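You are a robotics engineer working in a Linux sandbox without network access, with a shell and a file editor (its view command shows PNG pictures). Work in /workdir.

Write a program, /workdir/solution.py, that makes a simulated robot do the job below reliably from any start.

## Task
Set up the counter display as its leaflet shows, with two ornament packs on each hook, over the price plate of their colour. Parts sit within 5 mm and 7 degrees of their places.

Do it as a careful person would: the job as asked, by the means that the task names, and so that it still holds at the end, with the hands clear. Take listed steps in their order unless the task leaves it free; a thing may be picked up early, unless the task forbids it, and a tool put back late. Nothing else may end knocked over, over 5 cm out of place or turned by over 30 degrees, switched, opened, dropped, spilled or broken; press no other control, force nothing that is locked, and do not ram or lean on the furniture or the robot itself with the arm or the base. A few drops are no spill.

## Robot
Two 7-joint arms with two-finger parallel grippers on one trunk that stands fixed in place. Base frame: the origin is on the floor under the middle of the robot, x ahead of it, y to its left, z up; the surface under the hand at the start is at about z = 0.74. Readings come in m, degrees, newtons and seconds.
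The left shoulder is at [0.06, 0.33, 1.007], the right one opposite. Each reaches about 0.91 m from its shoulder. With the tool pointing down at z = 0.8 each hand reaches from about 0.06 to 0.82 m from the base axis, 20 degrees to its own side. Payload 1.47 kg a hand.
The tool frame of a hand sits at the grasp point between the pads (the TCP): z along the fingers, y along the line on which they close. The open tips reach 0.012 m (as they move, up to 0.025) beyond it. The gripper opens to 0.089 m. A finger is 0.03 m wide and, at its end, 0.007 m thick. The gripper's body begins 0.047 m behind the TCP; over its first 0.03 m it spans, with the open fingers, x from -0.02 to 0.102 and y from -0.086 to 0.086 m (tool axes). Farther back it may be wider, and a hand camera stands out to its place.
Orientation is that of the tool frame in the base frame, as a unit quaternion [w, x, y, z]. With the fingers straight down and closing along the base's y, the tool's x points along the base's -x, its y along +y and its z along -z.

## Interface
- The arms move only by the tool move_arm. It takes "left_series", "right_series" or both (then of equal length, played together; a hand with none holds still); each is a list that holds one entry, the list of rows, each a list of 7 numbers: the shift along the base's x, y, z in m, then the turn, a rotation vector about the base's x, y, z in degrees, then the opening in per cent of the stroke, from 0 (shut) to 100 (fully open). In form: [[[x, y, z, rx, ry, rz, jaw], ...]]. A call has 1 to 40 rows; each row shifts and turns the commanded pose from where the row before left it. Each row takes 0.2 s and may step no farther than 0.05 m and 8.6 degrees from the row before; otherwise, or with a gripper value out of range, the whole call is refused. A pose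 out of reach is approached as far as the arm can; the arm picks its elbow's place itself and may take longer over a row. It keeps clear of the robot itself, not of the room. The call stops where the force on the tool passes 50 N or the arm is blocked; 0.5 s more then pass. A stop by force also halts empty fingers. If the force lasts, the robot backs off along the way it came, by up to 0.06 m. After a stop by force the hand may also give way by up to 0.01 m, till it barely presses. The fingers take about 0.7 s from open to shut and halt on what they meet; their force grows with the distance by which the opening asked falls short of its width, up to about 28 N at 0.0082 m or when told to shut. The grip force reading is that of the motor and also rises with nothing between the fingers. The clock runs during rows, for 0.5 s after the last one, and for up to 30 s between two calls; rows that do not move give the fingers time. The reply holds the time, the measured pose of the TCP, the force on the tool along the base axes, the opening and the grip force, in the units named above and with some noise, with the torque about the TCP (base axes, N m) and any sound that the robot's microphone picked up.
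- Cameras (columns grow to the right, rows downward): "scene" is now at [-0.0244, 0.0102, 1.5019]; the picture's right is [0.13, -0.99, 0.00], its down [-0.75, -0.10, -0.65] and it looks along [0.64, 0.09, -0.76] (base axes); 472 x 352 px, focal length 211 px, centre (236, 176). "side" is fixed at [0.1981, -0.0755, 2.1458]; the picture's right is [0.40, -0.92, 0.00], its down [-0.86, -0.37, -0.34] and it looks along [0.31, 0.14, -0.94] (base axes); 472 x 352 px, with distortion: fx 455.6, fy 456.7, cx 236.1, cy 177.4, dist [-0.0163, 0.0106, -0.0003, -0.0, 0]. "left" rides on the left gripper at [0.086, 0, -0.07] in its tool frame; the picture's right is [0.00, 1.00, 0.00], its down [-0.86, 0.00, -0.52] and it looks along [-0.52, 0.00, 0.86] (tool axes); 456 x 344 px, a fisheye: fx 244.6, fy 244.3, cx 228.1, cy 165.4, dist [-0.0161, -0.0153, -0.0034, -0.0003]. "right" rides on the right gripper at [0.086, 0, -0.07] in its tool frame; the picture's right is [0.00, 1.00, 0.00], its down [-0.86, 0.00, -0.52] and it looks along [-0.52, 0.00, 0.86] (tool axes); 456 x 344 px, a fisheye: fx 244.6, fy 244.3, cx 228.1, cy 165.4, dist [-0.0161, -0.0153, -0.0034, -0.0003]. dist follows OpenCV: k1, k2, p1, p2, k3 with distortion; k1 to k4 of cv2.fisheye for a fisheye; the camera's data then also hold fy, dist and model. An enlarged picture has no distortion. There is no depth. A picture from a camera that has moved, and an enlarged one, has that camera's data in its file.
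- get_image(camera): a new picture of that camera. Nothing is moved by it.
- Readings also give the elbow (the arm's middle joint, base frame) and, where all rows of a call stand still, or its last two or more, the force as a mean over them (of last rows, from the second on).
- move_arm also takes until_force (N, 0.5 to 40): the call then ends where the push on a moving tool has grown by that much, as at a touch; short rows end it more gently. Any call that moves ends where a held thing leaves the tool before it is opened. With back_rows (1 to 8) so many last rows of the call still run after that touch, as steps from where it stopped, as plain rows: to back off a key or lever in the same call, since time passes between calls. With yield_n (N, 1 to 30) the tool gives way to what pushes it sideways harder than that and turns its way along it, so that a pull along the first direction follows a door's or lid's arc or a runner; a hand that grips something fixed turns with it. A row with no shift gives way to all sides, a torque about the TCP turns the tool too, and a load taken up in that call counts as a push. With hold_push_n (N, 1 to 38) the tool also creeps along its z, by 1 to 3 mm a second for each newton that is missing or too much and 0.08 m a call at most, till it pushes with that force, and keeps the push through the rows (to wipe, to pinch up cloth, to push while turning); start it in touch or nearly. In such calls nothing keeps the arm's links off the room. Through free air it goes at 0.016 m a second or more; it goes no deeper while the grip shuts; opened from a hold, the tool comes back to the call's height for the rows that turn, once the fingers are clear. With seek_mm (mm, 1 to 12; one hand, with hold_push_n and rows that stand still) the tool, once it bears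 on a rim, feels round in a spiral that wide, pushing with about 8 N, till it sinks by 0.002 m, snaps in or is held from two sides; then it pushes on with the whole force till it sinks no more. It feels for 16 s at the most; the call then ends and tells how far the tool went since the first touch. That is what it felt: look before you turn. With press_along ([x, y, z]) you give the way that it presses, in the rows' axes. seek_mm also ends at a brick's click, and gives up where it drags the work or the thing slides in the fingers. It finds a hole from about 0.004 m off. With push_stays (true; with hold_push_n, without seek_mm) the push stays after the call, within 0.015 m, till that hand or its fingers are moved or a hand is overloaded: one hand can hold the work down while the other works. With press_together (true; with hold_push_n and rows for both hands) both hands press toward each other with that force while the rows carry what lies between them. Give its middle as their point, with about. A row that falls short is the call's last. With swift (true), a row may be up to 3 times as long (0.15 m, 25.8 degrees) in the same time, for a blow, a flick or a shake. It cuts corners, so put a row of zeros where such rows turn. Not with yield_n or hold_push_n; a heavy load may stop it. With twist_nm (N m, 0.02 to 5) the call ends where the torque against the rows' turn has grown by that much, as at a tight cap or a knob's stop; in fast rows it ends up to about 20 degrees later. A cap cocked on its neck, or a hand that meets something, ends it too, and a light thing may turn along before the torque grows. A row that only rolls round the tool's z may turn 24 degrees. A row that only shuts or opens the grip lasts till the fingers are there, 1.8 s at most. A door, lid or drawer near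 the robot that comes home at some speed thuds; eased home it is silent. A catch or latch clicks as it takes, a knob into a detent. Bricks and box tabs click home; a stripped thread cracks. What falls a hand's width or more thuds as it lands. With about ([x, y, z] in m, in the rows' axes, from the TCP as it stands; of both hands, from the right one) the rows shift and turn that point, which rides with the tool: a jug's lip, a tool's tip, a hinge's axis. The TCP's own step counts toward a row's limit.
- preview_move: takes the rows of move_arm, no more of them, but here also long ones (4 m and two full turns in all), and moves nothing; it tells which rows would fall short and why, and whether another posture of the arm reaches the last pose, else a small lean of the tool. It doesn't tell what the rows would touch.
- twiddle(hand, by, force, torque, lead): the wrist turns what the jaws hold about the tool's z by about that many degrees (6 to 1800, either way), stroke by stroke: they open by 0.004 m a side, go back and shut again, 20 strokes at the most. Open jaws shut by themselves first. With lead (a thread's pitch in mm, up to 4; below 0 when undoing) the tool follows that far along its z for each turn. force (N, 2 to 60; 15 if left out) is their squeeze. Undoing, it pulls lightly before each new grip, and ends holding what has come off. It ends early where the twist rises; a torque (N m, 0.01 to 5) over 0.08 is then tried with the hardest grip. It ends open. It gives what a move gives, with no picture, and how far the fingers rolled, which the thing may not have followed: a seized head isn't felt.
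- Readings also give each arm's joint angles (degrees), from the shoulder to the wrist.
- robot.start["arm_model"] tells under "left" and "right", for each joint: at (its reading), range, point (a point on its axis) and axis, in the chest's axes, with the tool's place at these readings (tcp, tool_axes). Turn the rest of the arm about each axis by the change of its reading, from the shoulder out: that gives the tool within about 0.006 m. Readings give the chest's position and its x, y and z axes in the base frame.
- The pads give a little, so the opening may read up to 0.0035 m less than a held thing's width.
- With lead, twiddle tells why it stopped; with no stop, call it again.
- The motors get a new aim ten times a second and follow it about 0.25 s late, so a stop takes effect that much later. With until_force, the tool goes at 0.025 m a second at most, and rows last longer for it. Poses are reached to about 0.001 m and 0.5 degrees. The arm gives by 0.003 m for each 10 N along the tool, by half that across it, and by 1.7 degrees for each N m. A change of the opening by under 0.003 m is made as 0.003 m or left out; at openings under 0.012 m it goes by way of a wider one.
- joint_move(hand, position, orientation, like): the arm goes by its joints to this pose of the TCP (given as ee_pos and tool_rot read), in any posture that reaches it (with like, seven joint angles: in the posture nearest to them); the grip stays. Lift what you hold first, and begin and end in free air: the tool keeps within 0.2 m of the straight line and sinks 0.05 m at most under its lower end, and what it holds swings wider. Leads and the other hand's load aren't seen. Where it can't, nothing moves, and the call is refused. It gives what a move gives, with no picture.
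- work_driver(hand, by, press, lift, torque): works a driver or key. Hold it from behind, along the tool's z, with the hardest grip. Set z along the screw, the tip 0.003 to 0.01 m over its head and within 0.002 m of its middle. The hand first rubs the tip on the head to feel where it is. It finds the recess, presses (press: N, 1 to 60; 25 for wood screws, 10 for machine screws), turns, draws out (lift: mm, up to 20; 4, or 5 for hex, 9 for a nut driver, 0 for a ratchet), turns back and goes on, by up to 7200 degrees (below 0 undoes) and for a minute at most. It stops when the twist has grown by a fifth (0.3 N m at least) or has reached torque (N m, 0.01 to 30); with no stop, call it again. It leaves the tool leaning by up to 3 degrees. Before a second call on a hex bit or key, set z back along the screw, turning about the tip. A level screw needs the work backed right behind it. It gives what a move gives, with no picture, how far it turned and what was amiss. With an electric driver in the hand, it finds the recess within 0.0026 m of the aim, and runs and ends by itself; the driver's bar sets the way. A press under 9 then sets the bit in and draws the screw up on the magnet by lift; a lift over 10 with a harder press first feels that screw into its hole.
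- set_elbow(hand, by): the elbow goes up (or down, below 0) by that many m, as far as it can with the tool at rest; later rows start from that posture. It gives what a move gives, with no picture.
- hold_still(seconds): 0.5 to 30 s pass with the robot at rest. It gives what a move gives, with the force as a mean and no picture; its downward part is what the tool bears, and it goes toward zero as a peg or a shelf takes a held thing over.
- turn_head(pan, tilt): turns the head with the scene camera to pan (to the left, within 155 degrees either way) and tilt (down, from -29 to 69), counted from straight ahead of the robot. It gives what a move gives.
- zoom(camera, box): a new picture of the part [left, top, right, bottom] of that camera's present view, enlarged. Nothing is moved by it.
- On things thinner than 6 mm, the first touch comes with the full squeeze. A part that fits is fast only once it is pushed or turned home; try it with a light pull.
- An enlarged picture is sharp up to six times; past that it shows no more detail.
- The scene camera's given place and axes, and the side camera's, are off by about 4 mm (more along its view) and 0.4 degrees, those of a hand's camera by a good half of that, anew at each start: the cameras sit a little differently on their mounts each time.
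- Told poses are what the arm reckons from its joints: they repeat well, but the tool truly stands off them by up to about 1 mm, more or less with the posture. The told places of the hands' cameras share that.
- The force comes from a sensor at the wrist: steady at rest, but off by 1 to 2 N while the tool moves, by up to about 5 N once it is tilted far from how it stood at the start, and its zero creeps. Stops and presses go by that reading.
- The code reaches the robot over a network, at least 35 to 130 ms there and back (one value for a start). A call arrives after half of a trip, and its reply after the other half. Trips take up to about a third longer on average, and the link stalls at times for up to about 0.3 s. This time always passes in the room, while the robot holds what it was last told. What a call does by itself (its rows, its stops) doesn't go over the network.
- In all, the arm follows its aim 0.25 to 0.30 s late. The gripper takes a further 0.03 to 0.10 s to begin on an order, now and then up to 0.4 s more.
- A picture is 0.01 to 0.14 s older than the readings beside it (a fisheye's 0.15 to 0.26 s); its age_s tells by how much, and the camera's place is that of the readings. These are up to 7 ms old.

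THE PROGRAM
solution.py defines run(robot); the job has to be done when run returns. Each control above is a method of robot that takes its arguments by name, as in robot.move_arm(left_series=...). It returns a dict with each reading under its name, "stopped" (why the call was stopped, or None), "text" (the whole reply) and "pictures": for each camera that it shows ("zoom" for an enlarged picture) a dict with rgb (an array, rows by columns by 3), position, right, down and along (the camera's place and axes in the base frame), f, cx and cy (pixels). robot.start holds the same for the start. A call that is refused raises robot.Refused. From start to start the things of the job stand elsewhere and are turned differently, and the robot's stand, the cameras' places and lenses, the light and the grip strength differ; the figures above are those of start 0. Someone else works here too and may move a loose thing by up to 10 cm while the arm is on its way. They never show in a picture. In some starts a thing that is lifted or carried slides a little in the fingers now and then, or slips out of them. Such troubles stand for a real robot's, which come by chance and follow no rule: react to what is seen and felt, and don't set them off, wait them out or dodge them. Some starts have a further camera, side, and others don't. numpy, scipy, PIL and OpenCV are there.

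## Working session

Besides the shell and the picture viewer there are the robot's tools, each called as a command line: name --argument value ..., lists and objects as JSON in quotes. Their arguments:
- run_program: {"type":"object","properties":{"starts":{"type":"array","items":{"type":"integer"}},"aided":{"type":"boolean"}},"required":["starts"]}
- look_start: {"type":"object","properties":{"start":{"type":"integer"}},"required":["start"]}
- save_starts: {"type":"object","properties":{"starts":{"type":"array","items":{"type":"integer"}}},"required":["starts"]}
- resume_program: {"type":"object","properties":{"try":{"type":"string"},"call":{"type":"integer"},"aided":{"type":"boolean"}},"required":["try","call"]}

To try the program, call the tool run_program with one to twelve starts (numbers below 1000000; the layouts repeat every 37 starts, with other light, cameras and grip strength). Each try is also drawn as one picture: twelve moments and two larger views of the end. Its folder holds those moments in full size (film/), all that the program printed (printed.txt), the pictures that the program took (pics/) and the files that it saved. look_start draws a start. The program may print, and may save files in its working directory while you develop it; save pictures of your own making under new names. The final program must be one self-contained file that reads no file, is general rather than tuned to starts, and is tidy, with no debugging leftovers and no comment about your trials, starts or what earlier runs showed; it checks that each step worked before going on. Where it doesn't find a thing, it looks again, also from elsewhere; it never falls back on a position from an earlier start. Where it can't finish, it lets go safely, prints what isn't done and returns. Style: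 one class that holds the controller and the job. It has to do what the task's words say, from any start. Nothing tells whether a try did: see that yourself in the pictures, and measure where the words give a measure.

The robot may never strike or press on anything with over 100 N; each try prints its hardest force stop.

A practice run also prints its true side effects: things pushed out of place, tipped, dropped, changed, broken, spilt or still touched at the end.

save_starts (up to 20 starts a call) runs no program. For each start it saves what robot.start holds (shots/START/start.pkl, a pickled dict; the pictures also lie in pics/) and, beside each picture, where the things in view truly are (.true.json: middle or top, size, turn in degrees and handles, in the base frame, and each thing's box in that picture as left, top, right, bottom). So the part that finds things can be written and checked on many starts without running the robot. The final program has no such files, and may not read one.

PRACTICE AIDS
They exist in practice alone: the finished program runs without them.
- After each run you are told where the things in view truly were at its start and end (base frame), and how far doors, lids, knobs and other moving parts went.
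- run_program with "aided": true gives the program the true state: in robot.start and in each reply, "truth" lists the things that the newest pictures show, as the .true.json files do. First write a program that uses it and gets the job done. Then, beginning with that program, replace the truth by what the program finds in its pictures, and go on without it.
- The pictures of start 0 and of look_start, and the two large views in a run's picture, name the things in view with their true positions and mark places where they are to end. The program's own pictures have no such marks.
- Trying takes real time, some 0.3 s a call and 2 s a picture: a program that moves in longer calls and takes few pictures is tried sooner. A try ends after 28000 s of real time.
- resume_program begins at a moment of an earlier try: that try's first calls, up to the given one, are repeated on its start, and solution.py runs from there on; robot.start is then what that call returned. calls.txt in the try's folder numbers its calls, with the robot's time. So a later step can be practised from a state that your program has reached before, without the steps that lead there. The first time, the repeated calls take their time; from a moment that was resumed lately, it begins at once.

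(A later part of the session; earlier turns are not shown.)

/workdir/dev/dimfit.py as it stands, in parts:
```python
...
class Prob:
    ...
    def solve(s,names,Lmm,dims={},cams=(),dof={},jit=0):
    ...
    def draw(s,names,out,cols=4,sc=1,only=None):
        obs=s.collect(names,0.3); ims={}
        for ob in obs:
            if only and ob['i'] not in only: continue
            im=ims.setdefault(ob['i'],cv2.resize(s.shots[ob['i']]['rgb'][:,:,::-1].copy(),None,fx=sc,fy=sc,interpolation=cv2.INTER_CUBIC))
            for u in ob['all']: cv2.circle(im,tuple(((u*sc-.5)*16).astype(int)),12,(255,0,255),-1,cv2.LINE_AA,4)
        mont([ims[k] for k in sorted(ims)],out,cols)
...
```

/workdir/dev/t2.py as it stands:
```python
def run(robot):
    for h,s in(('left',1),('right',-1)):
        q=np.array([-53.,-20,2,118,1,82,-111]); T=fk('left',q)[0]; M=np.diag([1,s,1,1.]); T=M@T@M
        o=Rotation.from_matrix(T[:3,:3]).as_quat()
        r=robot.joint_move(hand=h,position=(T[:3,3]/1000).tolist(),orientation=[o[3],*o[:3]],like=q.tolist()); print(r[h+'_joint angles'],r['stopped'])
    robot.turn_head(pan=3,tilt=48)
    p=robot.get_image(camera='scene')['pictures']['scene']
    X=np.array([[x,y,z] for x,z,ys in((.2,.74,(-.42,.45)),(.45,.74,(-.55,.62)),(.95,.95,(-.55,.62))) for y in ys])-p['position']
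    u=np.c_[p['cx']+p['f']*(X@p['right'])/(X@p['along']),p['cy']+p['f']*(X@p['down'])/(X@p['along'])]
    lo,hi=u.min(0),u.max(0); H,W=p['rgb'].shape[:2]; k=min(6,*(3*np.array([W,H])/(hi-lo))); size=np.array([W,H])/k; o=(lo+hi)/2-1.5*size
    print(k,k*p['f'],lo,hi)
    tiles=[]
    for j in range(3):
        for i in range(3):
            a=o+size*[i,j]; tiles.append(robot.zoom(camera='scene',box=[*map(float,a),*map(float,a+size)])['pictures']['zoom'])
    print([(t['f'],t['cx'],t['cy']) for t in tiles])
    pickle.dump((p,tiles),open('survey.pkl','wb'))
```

```bash
cd /workdir/dev; cat > p1.py <<'E'
"""Sets up the counter display as its leaflet shows.

Lengths are in millimetres and angles in degrees, except in the calls to the
robot. Poses are 4 x 4 matrices in the base frame. A part's own frame has its
origin in the middle of its foot, x along its width, y to its back and z up.
"""
from itertools import product
from types import SimpleNamespace

import cv2
import numpy as np
from scipy.spatial.transform import Rotation


# ------------------------------------------------------------------ geometry

def shift(x=0.0, y=0.0, z=0.0):
    pose = np.zeros(np.broadcast(x, y, z).shape + (4, 4)) + np.eye(4)
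    pose[..., 0, 3], pose[..., 1, 3], pose[..., 2, 3] = x, y, z
    return pose


def turn(axis, degrees):
    i, j = {"x": (1, 2), "y": (2, 0), "z": (0, 1)}[axis]
    angle = np.radians(degrees)
    pose = np.zeros(np.shape(angle) + (4, 4)) + np.eye(4)
    pose[..., i, i] = pose[..., j, j] = np.cos(angle)
    pose[..., j, i], pose[..., i, j] = np.sin(angle), -np.sin(angle)
    return pose


def twist(six):
    """The pose of a shift followed by a rotation vector."""
    pose = shift(*six[:3])
    pose[:3, :3] = Rotation.from_rotvec(six[3:], degrees=True).as_matrix()
    return pose


def difference(start, end):
    """The shift and the rotation vector, in base axes, from one pose to another."""
    rotation = Rotation.from_matrix(end[:3, :3] @ start[:3, :3].T)
    return np.r_[end[:3, 3] - start[:3, 3], rotation.as_rotvec(degrees=True)]


def advance(pose, six):
    """The inverse of difference()."""
    result = twist(six) @ shift(*-pose[:3, 3]) @ pose
    result[:3, 3] += pose[:3, 3]
    return result


def apply(pose, points):
    return np.asarray(points, float) @ pose[:3, :3].T + pose[:3, 3]


def dot(a, b):
    return (a * b).sum(-1)


def norm(vectors):
    return np.sqrt(dot(vectors, vectors))


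def unit(vectors):
    return vectors / (norm(vectors)[..., None] + 1e-12)


def grid(*axes):
    return np.stack(np.meshgrid(*axes, indexing="ij"), -1).reshape(-1, len(axes)).astype(float)


def around(limit, step):
    return np.arange(-int(limit / step), int(limit / step) + 1) * step


inverse = np.linalg.inv


# -------------------------------------------------------------------- shapes

def block(x, y, z):
    """A box as its low and high corner; a single number is a width about zero."""
    return np.sort([(-a / 2, a / 2) if np.isscalar(a) else a for a in (x, y, z)], axis=1).T


def tube(x, y, outer, inner, z):
    walls = [block(outer, (s * inner / 2, s * outer / 2), z) for s in (-1, 1)]
    walls += [block((s * inner / 2, s * outer / 2), inner, z) for s in (-1, 1)]
    return [wall + (x, y, 0) for wall in walls]


def comb(length, gap, y, z):
    """What is left of a strip that has a gap at each of the display's three columns."""
    ends = [-length / 2] + [x + s * gap / 2 for x in COLUMNS.values() for s in (-1, 1)] + [length / 2]
    return [block(ends[i:i + 2], y, z) for i in range(0, 8, 2)]


def corners(boxes):
    return np.vstack([grid(*box.T) for box in boxes])


def inside(boxes, points):
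    return ((points[:, None] > boxes[:, 0]) & (points[:, None] < boxes[:, 1])).all(2).any(1)


def skin(boxes, step):
    """Points on the faces of boxes."""
    faces = []
    for low, high in boxes:
        ticks = [np.linspace(a, b, int((b - a) / step) + 2) for a, b in zip(low, high)]
        faces += [grid(*[t[[0, -1]] if k == axis else t for k, t in enumerate(ticks)]) for axis in range(3)]
    return np.unique(np.vstack(faces), axis=0)


def shape(boxes, rod=(), hole=None, step=1.5):
    """A solid with samples of its edges (place, direction, radius) and of its surface."""
    boxes, edges = np.array(boxes, float), []
    for (low, high), axis in product(boxes, range(3)):
        count = max(1, int((high - low)[axis] / step))
        ticks = list(zip(low, high))
        ticks[axis] = low[axis] + (np.arange(count) + 0.5) / count * (high - low)[axis]
        points, axes = grid(*ticks), np.roll(np.eye(3), -axis, 0)
        filled = sum(inside(boxes, points + 0.05 * (a * axes[1] + b * axes[2])).astype(int)
                     for a, b in product((-1, 1), repeat=2))
        edges += [np.r_[point, axes[0], 0] for point in points[filled == 1]]
    for a, b in zip(np.array(rod), np.array(rod)[1:]):
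        points = np.linspace(a, b, int(norm(b - a) / step))
        edges += [np.r_[point, unit(b - a), s * ROD_RADIUS] for point in points for s in (-1, 1)]
    if hole:
        height, radius, depth = hole
        edges += [[radius * np.cos(a), y, height + radius * np.sin(a), -np.sin(a), 0, np.cos(a), 0]
                  for a in np.radians(np.arange(0, 360, 12)) for y in (-depth, depth)]
    edges = np.random.default_rng(0).permutation(np.array(edges))
    faces = skin(boxes, 4 * step)
    return SimpleNamespace(boxes=boxes, edges=edges, faces=faces, cloud=np.vstack([edges[:, :3], faces]),
                           middle=(faces.min(0) + faces.max(0)) / 2, radius=norm(np.ptp(edges[:, :3], axis=0)) / 2)


TABLE = 740.0
COLUMNS = {"blue": -75.0, "red": 0.0, "green": 75.0}  # as the leaflet shows them, seen from the front
SOCKET, RAIL = (127.5, 40.0), -55.0
FLOOR, SOCKET_TOP, RAIL_TOP = 12.0, 46.0, 19.0
SLOT_FLOOR, NOTCH_FLOOR, CLIP_CEILING = 130.5, 18.0, 16.6
ROD, ROD_RADIUS = [(0, -6.2, 1.5), (0, -66, 1.5), (0, -74, 7.5)], 1.6
HOLE, HOLE_RADIUS = 64.0, 6.6
RACK_FLOOR, REST_FLOOR = 5.0, 4.0
LEAFLET_LEAN, LEAFLET_DEPTH = 30.0, 172.0

SHAPES = {
    "base": shape([block(290, 130, (0, FLOOR))]
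                  + tube(-SOCKET[0], SOCKET[1], 29, 20.6, (FLOOR, SOCKET_TOP))
                  + tube(SOCKET[0], SOCKET[1], 29, 20.6, (FLOOR, SOCKET_TOP))
                  + [block(220, (RAIL + s * 2.4, RAIL + s * 6), (FLOOR, RAIL_TOP)) for s in (-1, 1)]
                  + comb(220, 47.1, (RAIL - 2.4, RAIL + 2.4), (FLOOR, RAIL_TOP)), step=2),
    "upright": shape([block(20, 20, (0, SLOT_FLOOR)), block((-10, -5), 6.5, (SLOT_FLOOR, 150))]
                     + [block(20, (s * 3.25, s * 10), (SLOT_FLOOR, 150)) for s in (-1, 1)]),
    "bar": shape([block(265, 6, (0, NOTCH_FLOOR))] + comb(265, 19, 6, (NOTCH_FLOOR, 22))),
    "hook": shape([block(16, 12.5, (CLIP_CEILING, 30))]
                  + [block(16, (s * 3.35, s * 6.25), (0, CLIP_CEILING)) for s in (-1, 1)], rod=ROD, step=1),
    "plate": shape([block(46, 4, (0, 30))], step=1),
    "pack": shape([block(44, 18, (0, 50)), block(32, 1.7, (50, 76))], hole=(HOLE, HOLE_RADIUS, 0.86)),
    "rack": shape([block(120, (-140, 25), (0, 13.3))]
                  + tube(-35, 0, 34, 23.2, (13.3, 25)) + tube(35, 0, 34, 23.2, (13.3, 25)), step=2),
    "rest": shape([block(180, 40, (0, REST_FLOOR))]
                  + [block((a * 70, a * 90), (b * 4.3, b * 20), (REST_FLOOR, 11))
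                     for a, b in product((-1, 1), repeat=2)], step=2),
    "leaflet": shape([block(420, (0, 1), (0, 297))], step=3),
}
TINTS = {"base": "white", "upright": "white", "leaflet": "white", "rack": "wood", "rest": "wood", "hook": "dark"}


# --------------------------------------------------------------------- robot

SIDES = {"left": 1, "right": -1}
UPPER_ARM, FOREARM, WRIST = np.array([[52.5, 0, 293], [-77.5, 0, 342.5], [-76, 0, 246.8]])
PARKED = np.array([-53.0, -20, 2, 118, 1, 82, -111])
STROKE = 88.8


def tip_depth(opening):
    """How far the fingertips reach beyond the tool's centre."""
    return np.sqrt(55 ** 2 - (opening / 2 - 9) ** 2) - 29.9


def hand_boxes(opening):
    half, tip = opening / 2, tip_depth(opening)
    finger = [(32, (half, half + 7.5), (tip - 10, tip)),
              (32, (half, half + 14), (tip - 38, tip - 10)),
              (30, (half, half + 19), (tip - 50, tip - 38)),
              (30, (0, half + 27), (tip - 75, tip - 50)),
              (24, (0, 57 + 0.36 * opening), (-80, tip - 62))]
    boxes = [block(x, (s * y[0], s * y[1]), z) for x, y, z in finger for s in (-1, 1)]
    return np.array(boxes + [block(50, 104, (-85, -42)), block(76, 104, (-150, -85)), block(90, 90, (-200, -150)),
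                             block((74, 108), 28, (-98, -61)), block((30, 85), 14, (-125, -85))])


LINK_BOXES = [np.array([block((-60, 110), 170, (-50, 350))]),
              np.array([block((-125, 55), 160, (-55, 130)), block((-125, -30), 150, (130, 390))]),
              np.array([block((-122, 45), 140, (-48, 60))])]
TRUNK = np.array([block((-300, 140), 480, (0, 1000)), block((-300, 70), 200, (1000, 1650))])


class Setback(Exception):
    """A step did not work; the job can go on after another look."""


class DisplayBuilder:
    def __init__(self, robot):
        self.robot, self.reading = robot, robot.start
        self.things, self.clutter = [], np.zeros((0, 3))
        self.mounts = {camera: np.eye(4) for camera in ("scene", *SIDES)}
        self.lenses = {camera: self.picture(camera, robot.start["pictures"][camera]) for camera in self.mounts}
        self.eyes = {hand: inverse(self.tool(hand)) @ self.lenses[hand].pose for hand in SIDES}
        self.shoulders = {hand: 1000 * (np.array(robot.start["arm_model"][hand]["point"][1])
                                        + robot.start["chest position"]) for hand in SIDES}
        self.limits = np.array(robot.start["arm_model"]["left"]["range"]).T
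        self.aims = {hand: self.tool(hand) for hand in SIDES}
        self.jaws = {hand: self.opening(hand) for hand in SIDES}
        self.loads = {hand: None for hand in SIDES}
        self.calibrated = False

    # -------------------------------------------------------------- readings

    def tool(self, hand):
        pose = shift(*1000 * np.array(self.reading[hand + "_ee_pos"]))
        pose[:3, :3] = Rotation.from_quat(np.roll(self.reading[hand + "_tool_rot"], -1)).as_matrix()
        return pose

    def joints(self, hand):
        return np.array(self.reading[hand + "_joint angles"], float)

    def opening(self, hand):
        return 1000 * self.reading[hand + "_opening"]

    def links(self, hand, joints):
        """The frames of the upper arm, the forearm, the wrist and the tool."""
        q, side = np.moveaxis(joints, -1, 0), SIDES[hand]
        upper = shift(*self.shoulders[hand]) @ turn("z", -side * q[0]) @ turn("y", q[1]) @ turn("z", -side * q[2])
        fore = upper @ shift(*UPPER_ARM) @ turn("y", q[3])
        wrist = fore @ shift(*FOREARM) @ turn("z", -side * q[4]) @ turn("y", q[5])
        return upper, fore, wrist, wrist @ shift(*WRIST) @ turn("z", 180 - side * q[6])

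    def arm_solids(self, hand, joints=None):
        """An arm as (pose, boxes) pairs, as it stands or in another posture."""
        frames = self.links(hand, self.joints(hand) if joints is None else joints)
        return list(zip(frames, LINK_BOXES + [hand_boxes(self.opening(hand))]))

    def all(self, kind, colour=None):
        return [thing for thing in self.things if thing.kind == kind and colour in (None, thing.colour)]

E
cat > p2.py <<'E'
    # -------------------------------------------------------------- pictures

    @staticmethod
    def picture(camera, data):
        pose = shift(*1000 * np.array(data["position"]))
        pose[:3, :3] = Rotation.from_matrix(np.c_[data["right"], data["down"], data["along"]]).as_matrix()
        return SimpleNamespace(camera=camera, pose=pose, f=data["f"], centre=np.array([data["cx"], data["cy"]]),
                               size=np.array(data["rgb"].shape[1::-1]), maps={}, white=None,
                               fisheye=data["dist"] if data.get("model") == "fisheye" else None,
                               image=cv2.GaussianBlur(data["rgb"].astype(np.float32), (0, 0), 0.7))

    def viewpoint(self, picture):
        return picture.pose @ self.mounts[picture.camera]

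    def lens(self, camera, tool=None):
        """A camera's plain view from where it is, or would be with the tool at a pose."""
        if camera in SIDES:
            self.lenses[camera].pose = (self.tool(camera) if tool is None else tool) @ self.eyes[camera]
        return self.lenses[camera]

    def project(self, picture, points):
        local = apply(inverse(self.viewpoint(picture)), points)
        if picture.fisheye is None:
            return picture.centre + picture.f * local[..., :2] / np.maximum(local[..., 2:], 1)
        angle = np.arctan2(norm(local[..., :2]), local[..., 2]).clip(0, 1.2)
        angle = angle * np.polyval([*picture.fisheye[::-1], 1], angle ** 2)
        return picture.centre + picture.f * angle[..., None] * unit(local[..., :2])

    @staticmethod
    def in_frame(picture, pixels, border=4):
        return ((pixels > border) & (pixels < picture.size - border)).all(-1)

    def sample(self, picture, layer, points):
        """The values of a picture-sized array at the places where points show."""
        pixels = self.project(picture, points).clip(0, picture.size - 1).astype(int)
        return layer[pixels[..., 1], pixels[..., 0]]

    def zoom(self, camera, low, high):
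        reply = self.robot.zoom(camera=camera, box=[float(edge) for edge in (*low, *high)])
        return self.picture(camera, reply["pictures"]["zoom"])

    def photograph(self, camera, points, margin):
        """An enlarged picture of some points with a margin round them; None if they are out of view."""
        lens = self.lens(camera)
        pixels = self.project(lens, points)
        if not self.in_frame(lens, pixels).any():
            return None
        pad = margin * lens.f / norm(points - lens.pose[:3, 3]).min()
        low, high = (pixels.min(0) - pad).clip(0, lens.size), (pixels.max(0) + pad).clip(0, lens.size)
        half = np.minimum(max(*(high - low), lens.size[0] / 6), lens.size) / 2
        middle = ((low + high) / 2).clip(half, lens.size - half)
        return self.zoom(camera, middle - half, middle + half)

    def panorama(self):
        """The work top, put together from nine enlarged pictures of the scene camera."""
        self.reading = self.robot.turn_head(pan=3, tilt=48)
        lens = self.picture("scene", self.robot.get_image(camera="scene")["pictures"]["scene"])
        self.lenses["scene"] = lens
        extent = self.project(lens, [(x, s * y, z) for x, y, z in ((200, 440, TABLE), (450, 590, TABLE), (950, 590, 1000))
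                                     for s in (-1, 1)])
        box = lens.size / min(6, *(3 * lens.size / np.ptp(extent, axis=0)))
        origin = (extent.min(0) + extent.max(0)) / 2 - 1.5 * box
        origin = origin.clip(0, lens.size - 3 * box - 0.01)
        whole = SimpleNamespace(**vars(lens))
        whole.f, whole.size, whole.maps = lens.f * lens.size[0] / box[0], 3 * lens.size, {}
        whole.centre = (lens.centre - origin) * whole.f / lens.f

        def spread(picture):
            scale = whole.f / picture.f
            warp = np.c_[scale * np.eye(2), whole.centre - 0.5 - scale * (picture.centre - 0.5)]
            return cv2.warpAffine(picture.image, warp, tuple(map(int, whole.size)), flags=cv2.INTER_CUBIC,
                                  borderMode=cv2.BORDER_REPLICATE)

        whole.image, (width, height) = spread(lens), lens.size
        for row, column in product(range(3), repeat=2):
            low = origin + box * (column, row)
            area = np.s_[row * height:(row + 1) * height, column * width:(column + 1) * width]
            tile = spread(self.zoom("scene", low, low + box))[area]
            exposure = cv2.GaussianBlur(whole.image[area], (0, 0), 30) / (cv2.GaussianBlur(tile, (0, 0), 30) + 0.1)
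            whole.image[area] = (tile * exposure).clip(0, 255)
        return whole

    def colours(self, picture):
        """Brightness, redness and blueness as logarithms, against the grey of the work top."""
        if "colours" not in picture.maps:
            logs = np.log(cv2.GaussianBlur(picture.image, (0, 0), 0.8).clip(0) + 4)
            layers = np.dstack([logs[..., 1], logs[..., 0] - logs[..., 1], logs[..., 2] - logs[..., 1]])
            top = grid(np.arange(430, 760, 6), np.arange(-330, 480, 6), [TABLE])
            top = top[self.in_frame(picture, self.project(picture, top))]
            values = self.sample(picture, layers, top) if len(top) > 3000 else layers[::6, ::6].reshape(-1, 3)
            grey = values[norm(values[:, 1:]) < 0.25]
            picture.maps["colours"] = layers - np.median(grey if len(grey) else values, axis=0)
        return np.moveaxis(picture.maps["colours"], 2, 0)

    def tint(self, picture, name):
        """Where a picture has a colour."""
        light, red, blue = self.colours(picture)
        neutral = np.hypot(red, blue) < 0.16
        return {"red": (red > 0.4) & (blue > -0.3),
                "green": (red < -0.17) & (blue < -0.06),
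                "blue": (red < -0.12) & (blue > 0.13),
                "wood": (red > 0.08) & (red < 0.5) & (blue < -0.28),
                "dark": neutral & (light < -0.36),
                "white": neutral & (light > -0.2),
                None: neutral}[name]

    # ------------------------------------------------------- matching shapes

    @staticmethod
    def hidden(points, eyes, solids):
        """Which points cannot be seen from an eye, or each from its own, past some solids."""
        result = np.zeros(len(points), bool)
        for pose, boxes in solids:
            view = inverse(pose)
            local = apply(view, points)
            rays = apply(view, eyes) - local
            rays[abs(rays) < 1e-9] = 1e-9
            todo = np.flatnonzero(~result)
            for group in (np.array([[boxes[:, 0].min(0), boxes[:, 1].max(0)]]), boxes):
                cuts = (group + [[0.03], [-0.03]] - local[todo, None, None]) / rays[todo, None, None]
                enter, leave = cuts.min(2).max(2), cuts.max(2).min(2)
                todo = todo[((leave > np.maximum(enter, 1e-3)) & (enter < 1)).any(1)]
            result[todo] = True
        return result

    def screens(self, picture, but=()):
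        """The solids that may stand before something in a picture."""
        solids = [(thing.pose, thing.shape.boxes) for thing in self.things if not any(thing is x for x in but)]
        if not hasattr(picture, "arms"):
            picture.arms = [solid for hand in SIDES for solid in self.arm_solids(hand)]
            picture.arms = [(pose, boxes[~np.array([inside(box[None] + [[-9], [9]], apply(inverse(pose), picture.pose[None, :3, 3]))[0] for box in boxes])]) for pose, boxes in picture.arms]
        return solids + picture.arms

    def outline(self, picture, form, pose, screens, count=None):
        """The visible edge samples of a shape: their places, pixels and normals in the picture."""
        eye, edges = self.viewpoint(picture)[:3, 3], form.edges[:count]
        points, directions = apply(pose, edges[:, :3]), edges[:, 3:6] @ pose[:3, :3].T
        points += edges[:, 6:] * unit(np.cross(directions, points - eye))
        pixels = self.project(picture, points)
        seen = np.flatnonzero(self.in_frame(picture, pixels))
        seen = seen[~self.hidden(points[seen], eye, [(pose, form.boxes), *screens])]
        along = unit(self.project(picture, points[seen] + directions[seen]) - pixels[seen])
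        return points[seen], pixels[seen], along[:, ::-1] * (-1, 1)

    @staticmethod
    def edge_maps(picture, scale):
        """How well each pixel of the scaled picture suits an edge, for eight directions of its normal."""
        if scale not in picture.maps:
            image = cv2.resize(picture.image, None, fx=scale, fy=scale, interpolation=cv2.INTER_AREA)
            image = 25 * np.sqrt(image.clip(0) + 10)
            dx, dy = cv2.Sobel(image, -1, 1, 0) / 8, cv2.Sobel(image, -1, 0, 1) / 8
            even, odd = (dx * dx - dy * dy).mean(2), (2 * dx * dy).mean(2)
            power = np.hypot(even, odd) + 1e-6
            strength = power / (power + max(25 * np.median(power), 6))
            maps = []
            for angle in np.arange(8) * np.pi / 4:
                layer = strength * ((even * np.cos(angle) + odd * np.sin(angle)) / power).clip(0) ** 2
                layer = cv2.GaussianBlur(cv2.dilate(layer.astype(np.float32), np.ones((3, 3))), (0, 0), 0.8)
                maps.append(np.pad(layer - 0.7 * cv2.blur(layer, (21, 21)), 1))
            picture.maps[scale] = np.array(maps)
        return picture.maps[scale]

    def sweep(self, pictures, form, turns, spots, step, screens):
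        """How well the edges of a shape match, for each orientation at each of some nearby spots."""
        middle = spots.mean(0)
        total, count = np.zeros((len(turns), len(spots))), np.full((len(turns), 1), 8.0)
        for picture, solids in zip(pictures, screens):
            view = inverse(self.viewpoint(picture))
            distance = norm(apply(view, middle + turns[0, :3, 3]))
            scale = 2 ** min(0, round(2 * np.log2(3.5 * distance / (step * picture.f))) / 2)
            maps, offsets = self.edge_maps(picture, scale), ((spots - middle) @ view[:3, :3].T).astype(np.float32)
            for k, orientation in enumerate(turns):
                points, _, normals = self.outline(picture, form, shift(*middle) @ orientation, solids, 260)
                channels = np.rint(np.arctan2(normals[:, 1], normals[:, 0]) * 8 / np.pi).astype(int) % 8
                local = apply(view, points).astype(np.float32)
                zoom = scale * picture.f / (local[:, 2] + offsets[:, 2:])
                u, v = (((local[:, i] + offsets[:, i, None]) * zoom + scale * picture.centre[i] + 1)
                        .clip(0, maps.shape[2 - i] - 1).astype(int) for i in (0, 1))
                total[k] += maps[channels, v, u].sum(1)
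                count[k] += len(points)
        return total / count

    @staticmethod
    def nearest_edges(picture, pixels, normals, reach):
        """The offset, along each normal, and the strength of the best edge within reach."""
        if "noise" not in picture.maps:
            picture.maps["noise"] = np.median(norm(picture.image[:, 2:] - picture.image[:, :-2]))
        steps = np.arange(-np.ceil(reach) - 1.5, np.ceil(reach) + 1.6, 0.5)
        lines = pixels[:, None] - 0.5 + steps[:, None] * normals[:, None]
        profile = sum(cv2.remap(picture.image, (lines + k * normals[:, None, ::-1] * (-1, 1)).astype(np.float32),
                                None, cv2.INTER_LINEAR, borderMode=cv2.BORDER_REPLICATE) for k in (-1.5, 0, 1.5)) / 3
        slope = norm(profile[:, 3:] - profile[:, :-3])
        before, here, after = slope[:, :-2], slope[:, 1:-1], slope[:, 2:]
        offsets = steps[2:-3] + 0.25
        merit = ((here >= before) & (here > after)) * np.sqrt(here) * np.exp(-1.2 * (offsets / reach) ** 2)
        best = np.arange(len(pixels)), merit.argmax(1)
        bend = np.minimum(before[best] - 2 * here[best] + after[best], -1e-6)
        offset = offsets[best[1]] + (0.25 * (before[best] - after[best]) / bend).clip(-0.5, 0.5)
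        return offset, (merit[best] > 0) * here[best] / (picture.maps["noise"] + 1)

    def fit(self, pictures, members, reach, mounts=()):
        """Pull things onto the edges in some pictures; returns the share of each outline that is found.

        A member is a thing, a frame, and how far it may shift along and turn about that frame's axes.
        """
        things, starts = [member[0] for member in members], [member[0].pose for member in members]
        told, rough = [picture.pose for picture in pictures], (3, 3, 3, 0.3, 0.3, 0.3)
        wobble = (0.3, 0.3, 0.3, 0.05, 0.05, 0.05)
        spreads = np.array([member[2] for member in members] + [wobble] * len(pictures) + [rough] * len(mounts)) + 1e-3
        state, first_mounts = np.zeros_like(spreads), [self.mounts[camera] for camera in mounts]

        def effect(frame, points, gradients):
            levers = np.radians(np.cross(points - frame[:3, 3], gradients))
            return np.c_[gradients @ frame[:3, :3], levers @ frame[:3, :3]]

        for window in (*np.geomspace(reach, 0.6, 4), 0.5):
            rows, errors, weights, found = [], [], [], np.zeros((len(members), 2))
            for (j, picture), (i, (thing, frame, _)) in product(enumerate(pictures), enumerate(members)):
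                camera = self.viewpoint(picture)
                points, pixels, normals = self.outline(picture, thing.shape, thing.pose, self.screens(picture, [thing]))
                if len(points) < 5:
                    continue
                local = apply(inverse(camera), points)
                size = np.median(local[:, 2]) / picture.f
                offset, strength = self.nearest_edges(picture, pixels, normals, max(2.0, window / size))
                gradients = np.c_[normals, -dot(normals, local[:, :2]) / local[:, 2]] @ camera[:3, :3].T
                row = np.zeros((len(points), *state.shape))
                row[:, i] = effect(frame, points, gradients)
                row[:, len(members) + j] = -effect(camera, points, gradients)
                if picture.camera in mounts:
                    row[:, mounts.index(picture.camera) - len(mounts)] = row[:, len(members) + j]
                noise = np.hypot(0.3, 0.7 * size)
                rows.append(row.reshape(len(points), -1) / noise)
                errors.append(offset * local[:, 2] / picture.f / noise)
                weights.append(np.c_[(strength / 3 - 0.3).clip(0, 1), np.full(len(points), max(0.5, window / noise / 2))])
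                found[i] += ((strength > 1.8) & (abs(offset) < max(1.0, 0.45 / size))).sum(), len(points)
            if not rows:
                break
            rows, errors, (trust, width) = np.vstack(rows), np.concatenate(errors), np.vstack(weights).T
            prior, change = spreads.ravel() ** -2, np.zeros(state.size)
            for _ in range(6):
                weight = trust / (1 + ((errors - rows @ change) / width) ** 2)
                change = np.linalg.solve(rows.T @ (weight[:, None] * rows) + np.diag(prior),
                                         rows.T @ (weight * errors) - prior * state.ravel())
            state += change.reshape(state.shape)
            for (thing, frame, _), start, six in zip(members, starts, state):
                thing.pose = frame @ twist(six) @ inverse(frame) @ start
            for picture, pose, six in zip(pictures, told, state[len(members):]):
                picture.pose = pose @ twist(six)
            for camera, mount, six in zip(mounts, first_mounts, state[len(members) + len(pictures):]):
                self.mounts[camera] = mount @ twist(six)
        for picture, pose in zip(pictures, told):
            picture.pose = pose
        for thing, (good, visible) in zip(things, found):
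            thing.seen = visible / len(thing.shape.edges)
        return found[:, 0] / (found[:, 1] + 10)

    @staticmethod
    def on_top(thing, slack=5.0):
        """A thing that is free to slide and turn on what it stands on."""
        return thing, shift(*apply(thing.pose, thing.shape.middle)), (slack, slack, 0, 0, 0, slack)

    def tinted(self, picture, thing):
        """The share of a thing's visible surface that has its colour."""
        points = apply(thing.pose, thing.shape.faces * 0.97 + thing.shape.middle * 0.03)
        surface = apply(thing.pose, thing.shape.faces)
        seen = self.in_frame(picture, self.project(picture, points))
        seen &= ~self.hidden(surface, self.viewpoint(picture)[:3, 3], self.screens(picture, [thing])
                             + [(thing.pose, thing.shape.boxes)])
        return self.sample(picture, self.tint(picture, thing.colour), points[seen]).sum() / (seen.sum() + 1)

    def detect(self, picture, kind, colour, turns, spots, step, tries):
        """The best matches of a kind of thing in a picture, each as (merit, thing), the best first."""
        form, peaks = SHAPES[kind], []
        cells = np.unique((spots[:, :2] // (norm(spots.mean(0) - picture.pose[:3, 3]) / 7)), axis=0, return_inverse=True)[1]
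        for cell in range(cells.max() + 1):
            group = spots[cells.ravel() == cell]
            scores = self.sweep([picture], form, turns, group, step, [()])
            peaks += zip(scores.max(0), group, turns[scores.argmax(0)])
        matches, taken = [], []
        for score, spot, orientation in sorted(peaks, key=lambda peak: -peak[0]):
            if len(taken) == tries:
                break
            if all(norm(spot - other) > 3 * step for other in taken):
                taken.append(spot)
                thing = SimpleNamespace(kind=kind, colour=colour, shape=form, pose=shift(*spot) @ orientation, place=None)
                share = self.fit([picture], [self.on_top(thing, 8)], 1.2 * step)[0]
                thing.why = (round(score, 2), round(share, 2), round(self.tinted(picture, thing), 2), round(thing.seen, 2))
                matches.append((share * min(1, self.tinted(picture, thing) / 0.5) * min(1, thing.seen / 0.25), thing))
        return sorted(matches, key=lambda match: -match[0])

E
cat > tv.py <<'E'
import sys,pickle,json,time,numpy as np,cv2
sys.path.insert(0,'/workdir'); from mont import mont
exec(''.join(open(f'/workdir/dev/p{i}.py').read() for i in(1,2)))
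np.set_printoptions(suppress=True,precision=1,linewidth=170)
class Fake:
    def __init__(s,n): s.start=pickle.load(open(f'/workdir/shots/{n%37}/start.pkl','rb'))
def load(n):
    b=DisplayBuilder(Fake(n)); b.reading=dict(b.reading)
    for h in SIDES: b.reading[h+'_joint angles']=PARKED
    return b,b.picture('scene',pickle.load(open(f'/workdir/surv/{n}.pkl','rb')))
def truth(n):
    out=[]
    for t in json.load(open(f'/workdir/shots/{n%37}/pics/000_scene.true.json'))['things']:
        k={'crossbar':'bar'}.get(t['name'].split()[-1],t['name'].split()[-1]); c=np.array(t['centre'])*1000
        T=shift(c[0],c[1],max(740,t['foot_top_z'][0]*1000))@turn('z',t['yaw'])
        if k=='hook': T=T@shift(y=34.3)
        out.append(SimpleNamespace(kind=k,pose=T,shape=SHAPES[k],place=None,colour={'snow':'blue','peng':'red','star':'green'}.get(t['name'][:4],TINTS.get(k))))
    for p,c in zip(sorted([t for t in out if t.kind=='plate'],key=lambda t:-t.pose[0,3]),('red','blue','green')): p.colour=c
    return out
def yaw(T): return np.degrees(np.arctan2(T[1,0],T[0,0]))
def cmp(th,tr):
    c=[t for t in tr if t.kind==th.kind]
    if not c: return 'at %s %.0f'%(th.pose[:2,3],yaw(th.pose))
    t=min(c,key=lambda t:norm(t.pose[:3,3]-th.pose[:3,3])); m=180 if th.kind in('pack','plate','bar') else 360
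    return 'd %s %.1f'%(th.pose[:3,3]-t.pose[:3,3],(yaw(th.pose)-yaw(t.pose)+m/2)%m-m/2)
if __name__=='__main__':
  for n in map(int,sys.argv[1:]):
    b,pic=load(n); tr=truth(n); print('==',n)
    def seeds(colour,probes,step,share,z=TABLE):
        S=grid(np.arange(180,960,step),np.arange(-560,620,step),[z]); m=b.tint(pic,colour)
        return S[np.mean([b.sample(pic,m,S+p) for p in probes],0)>=share]
    for kind,colour,turns,S,step,tries in(
        ('pack','blue',turn('z',np.arange(0,180,10)),seeds('blue',grid([0],[-4,4],[15,30,45,50]),4,.5),4,5),
        ('pack','red',turn('z',np.arange(0,180,10)),seeds('red',grid([0],[-4,4],[15,30,45,50]),4,.5),4,5),
        ('pack','green',turn('z',np.arange(0,180,10)),seeds('green',grid([0],[-4,4],[15,30,45,50]),4,.5),4,5),
        ('hook','dark',turn('z',np.arange(0,360,5)),seeds('dark',grid([0],[-3,3],[10,17,24]),3,.8),3,6),
        ):
        t=time.time(); M=b.detect(pic,kind,colour,turns,S,step,tries); print(kind,colour,len(S),'%.1fs'%(time.time()-t))
        for m,th in M: print('   %.2f'%m,[float(a) for a in th.why],cmp(th,tr))
E
python3 tv.py 31
```

```text
== 31
pack blue 400 0.7s
   0.91 [0.51, 0.91, 0.84, 0.7] d [ 0.4  5.4 -0. ] 1.4
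   0.87 [0.47, 0.87, 0.76, 0.7] d [-5.2  2.8 -0. ] -1.1
   0.48 [0.32, 0.6, 0.4, 0.75] d [-3.2 22.5  0. ] -74.6
   0.38 [0.33, 0.53, 0.36, 0.75] d [ 6.6 19.  -0. ] -75.2
   0.31 [0.29, 0.44, 0.36, 0.66] d [19.3 14.1  0. ] -74.5
pack red 298 0.3s
   0.88 [0.44, 0.88, 0.56, 0.73] d [ 0.   2.7 -0. ] -0.1
   0.84 [0.45, 0.84, 0.73, 0.7] d [-3.9  5.3 -0. ] 0.2
   0.55 [0.34, 0.55, 0.55, 0.74] d [-9.4  6.6 -0. ] -4.0
   0.48 [0.31, 0.48, 0.65, 0.74] d [-23.   -0.7   0. ] -30.7
   0.30 [0.29, 0.62, 0.24, 0.75] d [18.7 12.1 -0. ] -26.2
pack green 8320 0.6s
   0.86 [0.48, 0.86, 0.76, 0.69] d [-0.2  4.8 -0. ] -0.3
   0.81 [0.5, 0.81, 0.85, 0.69] d [ 0.7  2.7 -0. ] 1.9
   0.50 [0.3, 0.5, 0.79, 0.75] d [ 6.7 14.9  0. ] 62.9
   0.43 [0.28, 0.43, 0.5, 0.7] d [-12.2  14.1   0. ] 64.6
   0.29 [0.3, 0.42, 0.35, 0.74] d [18.9 10.1 -0. ] -38.9
hook dark 13510 2.8s
   0.85 [0.47, 0.85, 0.89, 0.77] d [-5.8  2.7 -0. ] -0.5
   0.84 [0.56, 0.84, 0.86, 0.64] d [-9.7  1.3 -0. ] 1.2
   0.74 [0.51, 0.74, 0.85, 0.71] d [-7.2  0.5 -0. ] -0.2
   0.62 [0.4, 0.62, 0.54, 0.64] d [0.1 8.4 0. ] 1.1
   0.56 [0.37, 0.56, 0.52, 0.58] d [424.   45.2  -0. ] -110.9
   0.00 [0.38, 0.0, 0.0, 0.0] d [-217.2  199.2   -0. ] 39.0
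```

```bash
cd /workdir/dev; python3 - <<'E'
s=open('p2.py').read()
i=s.index('    def tinted(')
s=s[:i]+'''    def merit(self, picture, thing, share):
        """How credible a fitted thing is, from its outline and its colour."""
        form = thing.shape
        points = apply(thing.pose, form.faces)
        seen = self.in_frame(picture, self.project(picture, points))
        seen &= ~self.hidden(points, self.viewpoint(picture)[:3, 3],
                             self.screens(picture, [thing]) + [(thing.pose, form.boxes)])
        inner = apply(thing.pose, form.faces - np.sign(form.faces - form.boxes[0].mean(0)))
        tinted = self.sample(picture, self.tint(picture, thing.colour), inner[seen]).sum() / (seen.sum() + 1)
        thing.why = (round(share, 2), round(tinted, 2), round(thing.seen, 2))
        return share * min(1, tinted / 0.5) * min(1, thing.seen / 0.2)

    # ---------------------------------------------------------------- survey

    def support(self, kind, spots, standing):
        """The height of what a thing would rest on at some spots."""
        heights = np.full(len(spots), TABLE)
        for thing in self.things:
            if thing.kind in ("base", "rack", "rest") and kind not in ("base", "rack", "rest", "leaflet"):
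                low, high = thing.shape.boxes[0]
                local = apply(inverse(thing.pose), spots)[:, :2]
                sunk = standing and thing.kind == "rack" and kind in ("upright", "plate")
                heights[((local > low[:2]) & (local < high[:2])).all(1)] = TABLE + (RACK_FLOOR if sunk else high[2])
        return heights

    def matches(self, picture, kind, colour, attitude, area):
        """The likeliest poses for a kind of thing that rests in some attitude within an area, the best first."""
        form, standing = SHAPES[kind], attitude[2, 2] > 0.5
        body = apply(attitude, corners(form.boxes[:1]))
        lift = -apply(attitude, corners(form.boxes))[:, 2].min()
        radius, top = np.ptp(body, axis=0)[:2].min() / 2, body[:, 2].max() + lift
        step = float(np.clip(round(form.radius / 15), 3, 5))
        yaws = np.arange(0, 180 if kind in REVERSIBLE and standing else 360, min(10, 85 * step / form.radius))
        if kind == "leaflet":
            yaws = yaws[abs(yaws - 270) < 35]
        turns = turn("z", yaws) @ shift(*-body.mean(0)[:2], lift) @ attitude
        spots = grid(np.arange(*AREA[0], step), np.arange(*AREA[1], step), [TABLE])
        spots = spots[area(spots) & self.in_frame(picture, self.project(picture, spots))]
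        spots[:, 2] = self.support(kind, spots, standing)
        tint, probes = self.tint(picture, colour), grid(around(0.6, 0.6) * radius, around(0.6, 0.6) * radius, (0.55 * top, top))
        spots = spots[np.mean([self.sample(picture, tint, spots + probe) for probe in probes], 0) > 0.45]
        if radius < 12:
            busy = cv2.dilate(self.edge_maps(picture, 1).max(0)[1:-1, 1:-1], np.ones((7, 7))) > 0.3
            spots = spots[np.any([self.sample(picture, busy, spots + probe) for probe in probes[1::2]], 0)]
        if not len(spots):
            return []
        peaks = []
        cells = np.unique(spots[:, :2] // (norm(spots - picture.pose[:3, 3]).mean() / 6), axis=0, return_inverse=True)[1]
        for cell in range(cells.max() + 1):
            group = spots[cells.ravel() == cell]
            scores = self.sweep([picture], form, turns, group, step, [()])
            peaks += zip(scores.max(0), shift(*group.T) @ turns[scores.argmax(0)], group)
        poses, taken = [], []
        for _, pose, spot in sorted(peaks, key=lambda peak: -peak[0]):
            if len(poses) < 10 and all(norm(spot - other) > 4 * step for other in taken):
                poses.append(pose)
                taken.append(spot)
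        return poses

    def overlaps(self, thing):
        """Whether a thing would take up the same room as another one."""
        core = apply(thing.pose, grid(*np.linspace(*thing.shape.boxes[0], 7)[1:-1].T))
        return any(inside(other.shape.boxes, apply(inverse(other.pose), core)).mean() > 0.3
                   or other.kind == thing.kind and norm(apply(other.pose, other.shape.boxes[0].mean(0)) - core.mean(0)) < 15
                   for other in self.things if other is not thing)

    def find(self, picture, kind, colour, count, area, fallen=False):
        """Add up to so many things of a kind, as a picture shows them within an area."""
        attitudes = [turn("x", -LEAFLET_LEAN)] if kind == "leaflet" else [np.eye(4)]
        if fallen:
            attitudes += FALLEN.get(kind, [])
        poses = [pose for attitude in attitudes for pose in self.matches(picture, kind, colour, attitude, area)]
        if kind == "upright":
            poses = [pose @ turn("z", angle) for pose in poses[:4] + poses[10::10] for angle in range(0, 360, 90)]
        candidates = [SimpleNamespace(kind=kind, colour=colour, shape=SHAPES[kind], pose=pose, place=None) for pose in poses]
        for _ in range(count):
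            candidates = [thing for thing in candidates if not self.overlaps(thing)]
            merits = [self.merit(picture, thing, self.fit([picture], [self.on_top(thing, 8)], 5)[0]) for thing in candidates]
            if max(merits, default=0) < 0.55:
                return
            order = np.argsort(merits)[::-1]
            self.things.append(candidates[order[0]])
            self.things[-1].why += (sorted(np.round(merits, 2).tolist())[::-1][:5],)
            candidates = [candidates[i] for i in order[1:] if merits[i] > 0.35]

    def before_wall(self, points):
        """How far points lie before the wall that the leaflet's stand backs onto."""
        leaflet = self.all("leaflet")[0].pose @ turn("x", LEAFLET_LEAN)
        return LEAFLET_DEPTH - (points - leaflet[:3, 3]) @ leaflet[:3, 1]

    def map_top(self, picture):
        """Find the extent of the work top and its bare parts."""
        cells = grid(np.arange(*AREA[0], CELL), np.arange(*AREA[1], CELL), [TABLE])
        light, red, blue = self.colours(picture)
        smooth = cv2.dilate(self.edge_maps(picture, 1).max(0)[1:-1, 1:-1], np.ones((3, 3))) < 0.35
        plain = smooth & (np.hypot(red, blue) < 0.05) & (light > -0.3) & (light < 0.17)
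        bare = self.sample(picture, plain, cells) & (self.before_wall(cells) > 0)
        bare &= self.in_frame(picture, self.project(picture, cells))
        bare = bare.reshape(len(np.arange(*AREA[0], CELL)), -1).astype(np.uint8)
        _, labels, stats, _ = cv2.connectedComponentsWithStats(cv2.morphologyEx(bare, cv2.MORPH_OPEN, np.ones((3, 3))))
        main = labels == 1 + stats[1:, cv2.CC_STAT_AREA].argmax()
        self.top = cv2.fillConvexPoly(np.zeros_like(bare), cv2.convexHull(cv2.findNonZero(main.astype(np.uint8))), 1)
        self.bare = cells[(self.top & bare).ravel() > 0]

    def over_top(self, points, margin=0):
        """Which points lie over the work top, within its edge by a margin (beyond it, if below 0)."""
        depth = cv2.distanceTransform(self.top, cv2.DIST_L2, 3) - cv2.distanceTransform(1 - self.top, cv2.DIST_L2, 3)
        i, j = np.rint((points[:, :2] - AREA[:, 0]) / CELL).clip(0, np.array(depth.shape) - 1).astype(int).T
        return depth[i, j] * CELL > margin

    def map_clutter(self, picture):
        """Take whatever else stands on the work top for an obstacle that fills its whole silhouette."""
        light, red, blue = self.colours(picture)
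        cells = grid(np.arange(*AREA[0], 8), np.arange(*AREA[1], 8), [TABLE])
        cells = cells[self.over_top(cells, 8)]
        terms = lambda u, v: np.stack([u ** i * v ** j for i in range(3) for j in range(3 - i)], -1)
        shading = np.linalg.lstsq(terms(*(self.project(picture, self.bare) / picture.size).T),
                                  self.sample(picture, light, self.bare), rcond=None)[0]
        light = light - terms(*np.meshgrid(*(np.arange(n) / n for n in picture.size))) @ shading
        known = np.zeros(light.shape, np.uint8)
        for pose, boxes in self.screens(picture):
            for box in boxes:
                outline = self.project(picture, apply(pose, corners([box]))).clip(-5000, 5000)
                cv2.fillConvexPoly(known, cv2.convexHull(outline.astype(np.int32)), 1)
        rim = self.project(picture, np.vstack([cells, cells + (0, 0, 40)]))
        region = cv2.fillConvexPoly(np.zeros_like(known), cv2.convexHull(rim.astype(np.int32)), 1)
        strange = ((light > 0.15) | (np.hypot(red, blue) > 0.15)) & ~self.tint(picture, "green")
        strange = strange.astype(np.uint8) & region & (1 - cv2.dilate(known, np.ones((9, 9))))
        strange = cv2.morphologyEx(strange, cv2.MORPH_OPEN, np.ones((7, 7)))
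        blobs = cv2.findContours(cv2.dilate(strange, np.ones((13, 13))), cv2.RETR_EXTERNAL, cv2.CHAIN_APPROX_SIMPLE)[0]
        filled = np.zeros_like(known)
        for blob in blobs:
            if cv2.contourArea(blob) > 900:
                cv2.fillConvexPoly(filled, cv2.convexHull(blob), 1)
        self.clutter = np.zeros((0, 3))
        for height in np.arange(10, 300, 10):
            cells = cells[self.sample(picture, filled, cells + (0, 0, height)) > 0]
            self.clutter = np.vstack([self.clutter, cells + (0, 0, height + 10)])
        self.debug = filled

    def wanted(self):
        """The kinds of things that the job needs and that are not all known, with how many are missing."""
        missing = [(kind, colour, count - len(self.all(kind, colour))) for kind, colour, count in INVENTORY]
        return [entry for entry in missing if entry[2] > 0]

    def search(self, picture, thorough):
        """Look in a picture for all that is missing."""
        margin = -120 if thorough else -5
        for kind, colour, count in self.wanted():
            def area(spots):
                near = self.over_top(spots, margin) & (self.before_wall(spots) > 0)
                racked = self.support(kind, spots, True) == TABLE + RACK_FLOOR
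                return near & racked if kind in ("upright", "plate") and not thorough else near
            self.find(picture, kind, colour, count, area, fallen=thorough)

'''
s=s.replace('''                "white": neutral & (light > -0.2),''','''                "pale": neutral & (light > -0.25),
                "white": neutral & (light > 0.12),''')
open('p2.py','w').write(s)
s=open('p1.py').read()
s=s.replace('''TINTS = {"base": "white", "upright": "white", "leaflet": "white", "rack": "wood", "rest": "wood", "hook": "dark"}
''','''REVERSIBLE = ("bar", "plate", "pack", "rest")
FALLEN = {"upright": [turn("x", 90)], "bar": [turn("x", 90)], "plate": [turn("x", 90)],
          "pack": [turn("x", 90), turn("y", 90)], "hook": [turn("y", 90), turn("y", -90)]}
INVENTORY = ([("base", "white", 1), ("rack", "wood", 1), ("rest", "wood", 1)]
             + [("pack", colour, 2) for colour in COLUMNS] + [("upright", "pale", 2)]
             + [("plate", colour, 1) for colour in COLUMNS] + [("hook", "dark", 3), ("bar", None, 1)])
AREA, CELL = np.array([(150, 1050), (-620, 680)]), 5
''')
open('p1.py','w').write(s)
s=open('tv.py').read()
s=s.replace(",TINTS.get(k))",",{'base':'white','upright':'pale','hook':'dark'}.get(k))")
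s=s[:s.index("if __name__")]+'''def draw(b,pic,things=None,k=1):
    im=cv2.resize(pic.image[:,:,::-1].clip(0,255).astype('u1'),None,fx=k,fy=k,interpolation=cv2.INTER_CUBIC)
    for th in things or b.things:
        for u in b.outline(pic,th.shape,th.pose,b.screens(pic,[th]))[1]: cv2.circle(im,tuple(((u*k-.5)*16).astype(int)),8,(255,0,255),-1,cv2.LINE_AA,4)
    return im
if __name__=='__main__':
  for n in map(int,sys.argv[1:]):
    b,pic=load(n); tr=truth(n); t=time.time()
    b.find(pic,'leaflet','white',1,lambda s:s[:,0]>450); t1=time.time()-t
    b.map_top(pic); b.search(pic,False); t2=time.time()-t; b.map_clutter(pic)
    print('==',n,'%.1f %.1f %.1f'%(t1,t2,time.time()-t),'missing',b.wanted(),len(b.clutter))
    for th in b.things:
        c=cmp(th,tr); v=[float(a) for a in c.replace('[',' ').replace(']',' ').split()[1:]]
        if len(sys.argv)==2 or th.why[0]<.68 or th.why[1]<.5 or c[0]=='d' and (norm(np.array(v[:2]))>12 or abs(v[2])>1 or abs(v[3])>5): print('  ',th.kind,th.colour,c,[float(a) for a in th.why[:3]],th.why[3])
    im=draw(b,pic); im[b.debug>0]//=2
    for u in b.project(pic,b.bare[::3]).astype(int): cv2.circle(im,tuple(u),1,(0,160,0),-1)
    cv2.imwrite(f'/workdir/v/s{n}.png',im); pickle.dump((b.things,b.top,b.bare,b.clutter),open(f'/workdir/surv/w{n}.pkl','wb'))
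'''
open('tv.py','w').write(s)
E
python3 tv.py 31
```

```text
== 31 2.5 12.8 13.0 missing [] 7320
   leaflet white at [813.9 -23.9] -90 [0.96, 0.74, 1.0] [0.96, 0.74, 0.72, 0.69, 0.6]
   base white d [-2.   4.3  0. ] 0.8 [0.93, 0.69, 0.76] [0.93, 0.7, 0.64, 0.58, 0.56]
   rack wood at [699.1 270.3] -76 [0.92, 0.69, 0.77] [0.92, 0.7, 0.55, 0.54, 0.44]
   rest wood at [481.6  12.6] 91 [0.97, 0.83, 0.73] [0.97, 0.68, 0.45]
   pack blue d [-5.4  2.8 -0. ] -0.8 [0.9, 0.82, 0.7] [0.9, 0.61, 0.61, 0.58, 0.49]
   pack blue d [-13.   25.7  -0. ] -74.9 [0.6, 0.58, 0.75] [0.6, 0.6, 0.52, 0.49, 0.44]
   pack red d [-0.   2.8 -0. ] -0.1 [0.88, 0.63, 0.73] [0.88, 0.86, 0.58, 0.55, 0.52]
   pack red d [-3.9  5.3 -0. ] 0.2 [0.86, 0.8, 0.68] [0.86, 0.53, 0.5, 0.47, 0.44]
   pack green d [-0.3  4.8 -0. ] -0.3 [0.86, 0.84, 0.69] [0.86, 0.81, 0.48, 0.46, 0.42]
   pack green d [ 0.7  2.7 -0. ] 1.9 [0.81, 0.86, 0.69] [0.81, 0.45, 0.33, 0.02]
   upright pale d [-9.5  4.   0. ] -177.7 [0.94, 0.98, 0.67] [0.94, 0.94, 0.91, 0.89, 0.89]
   upright pale d [-9.5  3.7 -0. ] 90.9 [0.9, 0.96, 0.63] [0.9, 0.89, 0.88, 0.87, 0.72]
   plate blue d [-7.7  2.8 -0. ] 1.1 [0.94, 0.38, 0.52] [0.72, 0.37, 0.24, 0.2, 0.11]
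   plate red d [-7.9  3.3 -0. ] 1.1 [0.94, 0.67, 0.52] [0.94, 0.67, 0.36, 0.35, 0.34]
   plate green d [-11.    0.9  -0. ] 0.5 [0.77, 0.44, 0.52] [0.68, 0.4, 0.35, 0.27, 0.17]
   hook dark d [-5.8  2.7 -0. ] -0.5 [0.85, 0.97, 0.77] [0.85, 0.83, 0.75, 0.28, 0.22]
   hook dark d [-9.7  1.2 -0. ] 1.2 [0.83, 0.98, 0.64] [0.83, 0.79]
   hook dark d [-7.2  0.5 -0. ] -0.3 [0.76, 0.98, 0.71] [0.76]
   bar None d [-0.4  3.1 -0. ] -0.0 [0.79, 1.0, 0.75] [0.79, 0.71, 0.43, 0.36, 0.33]
```

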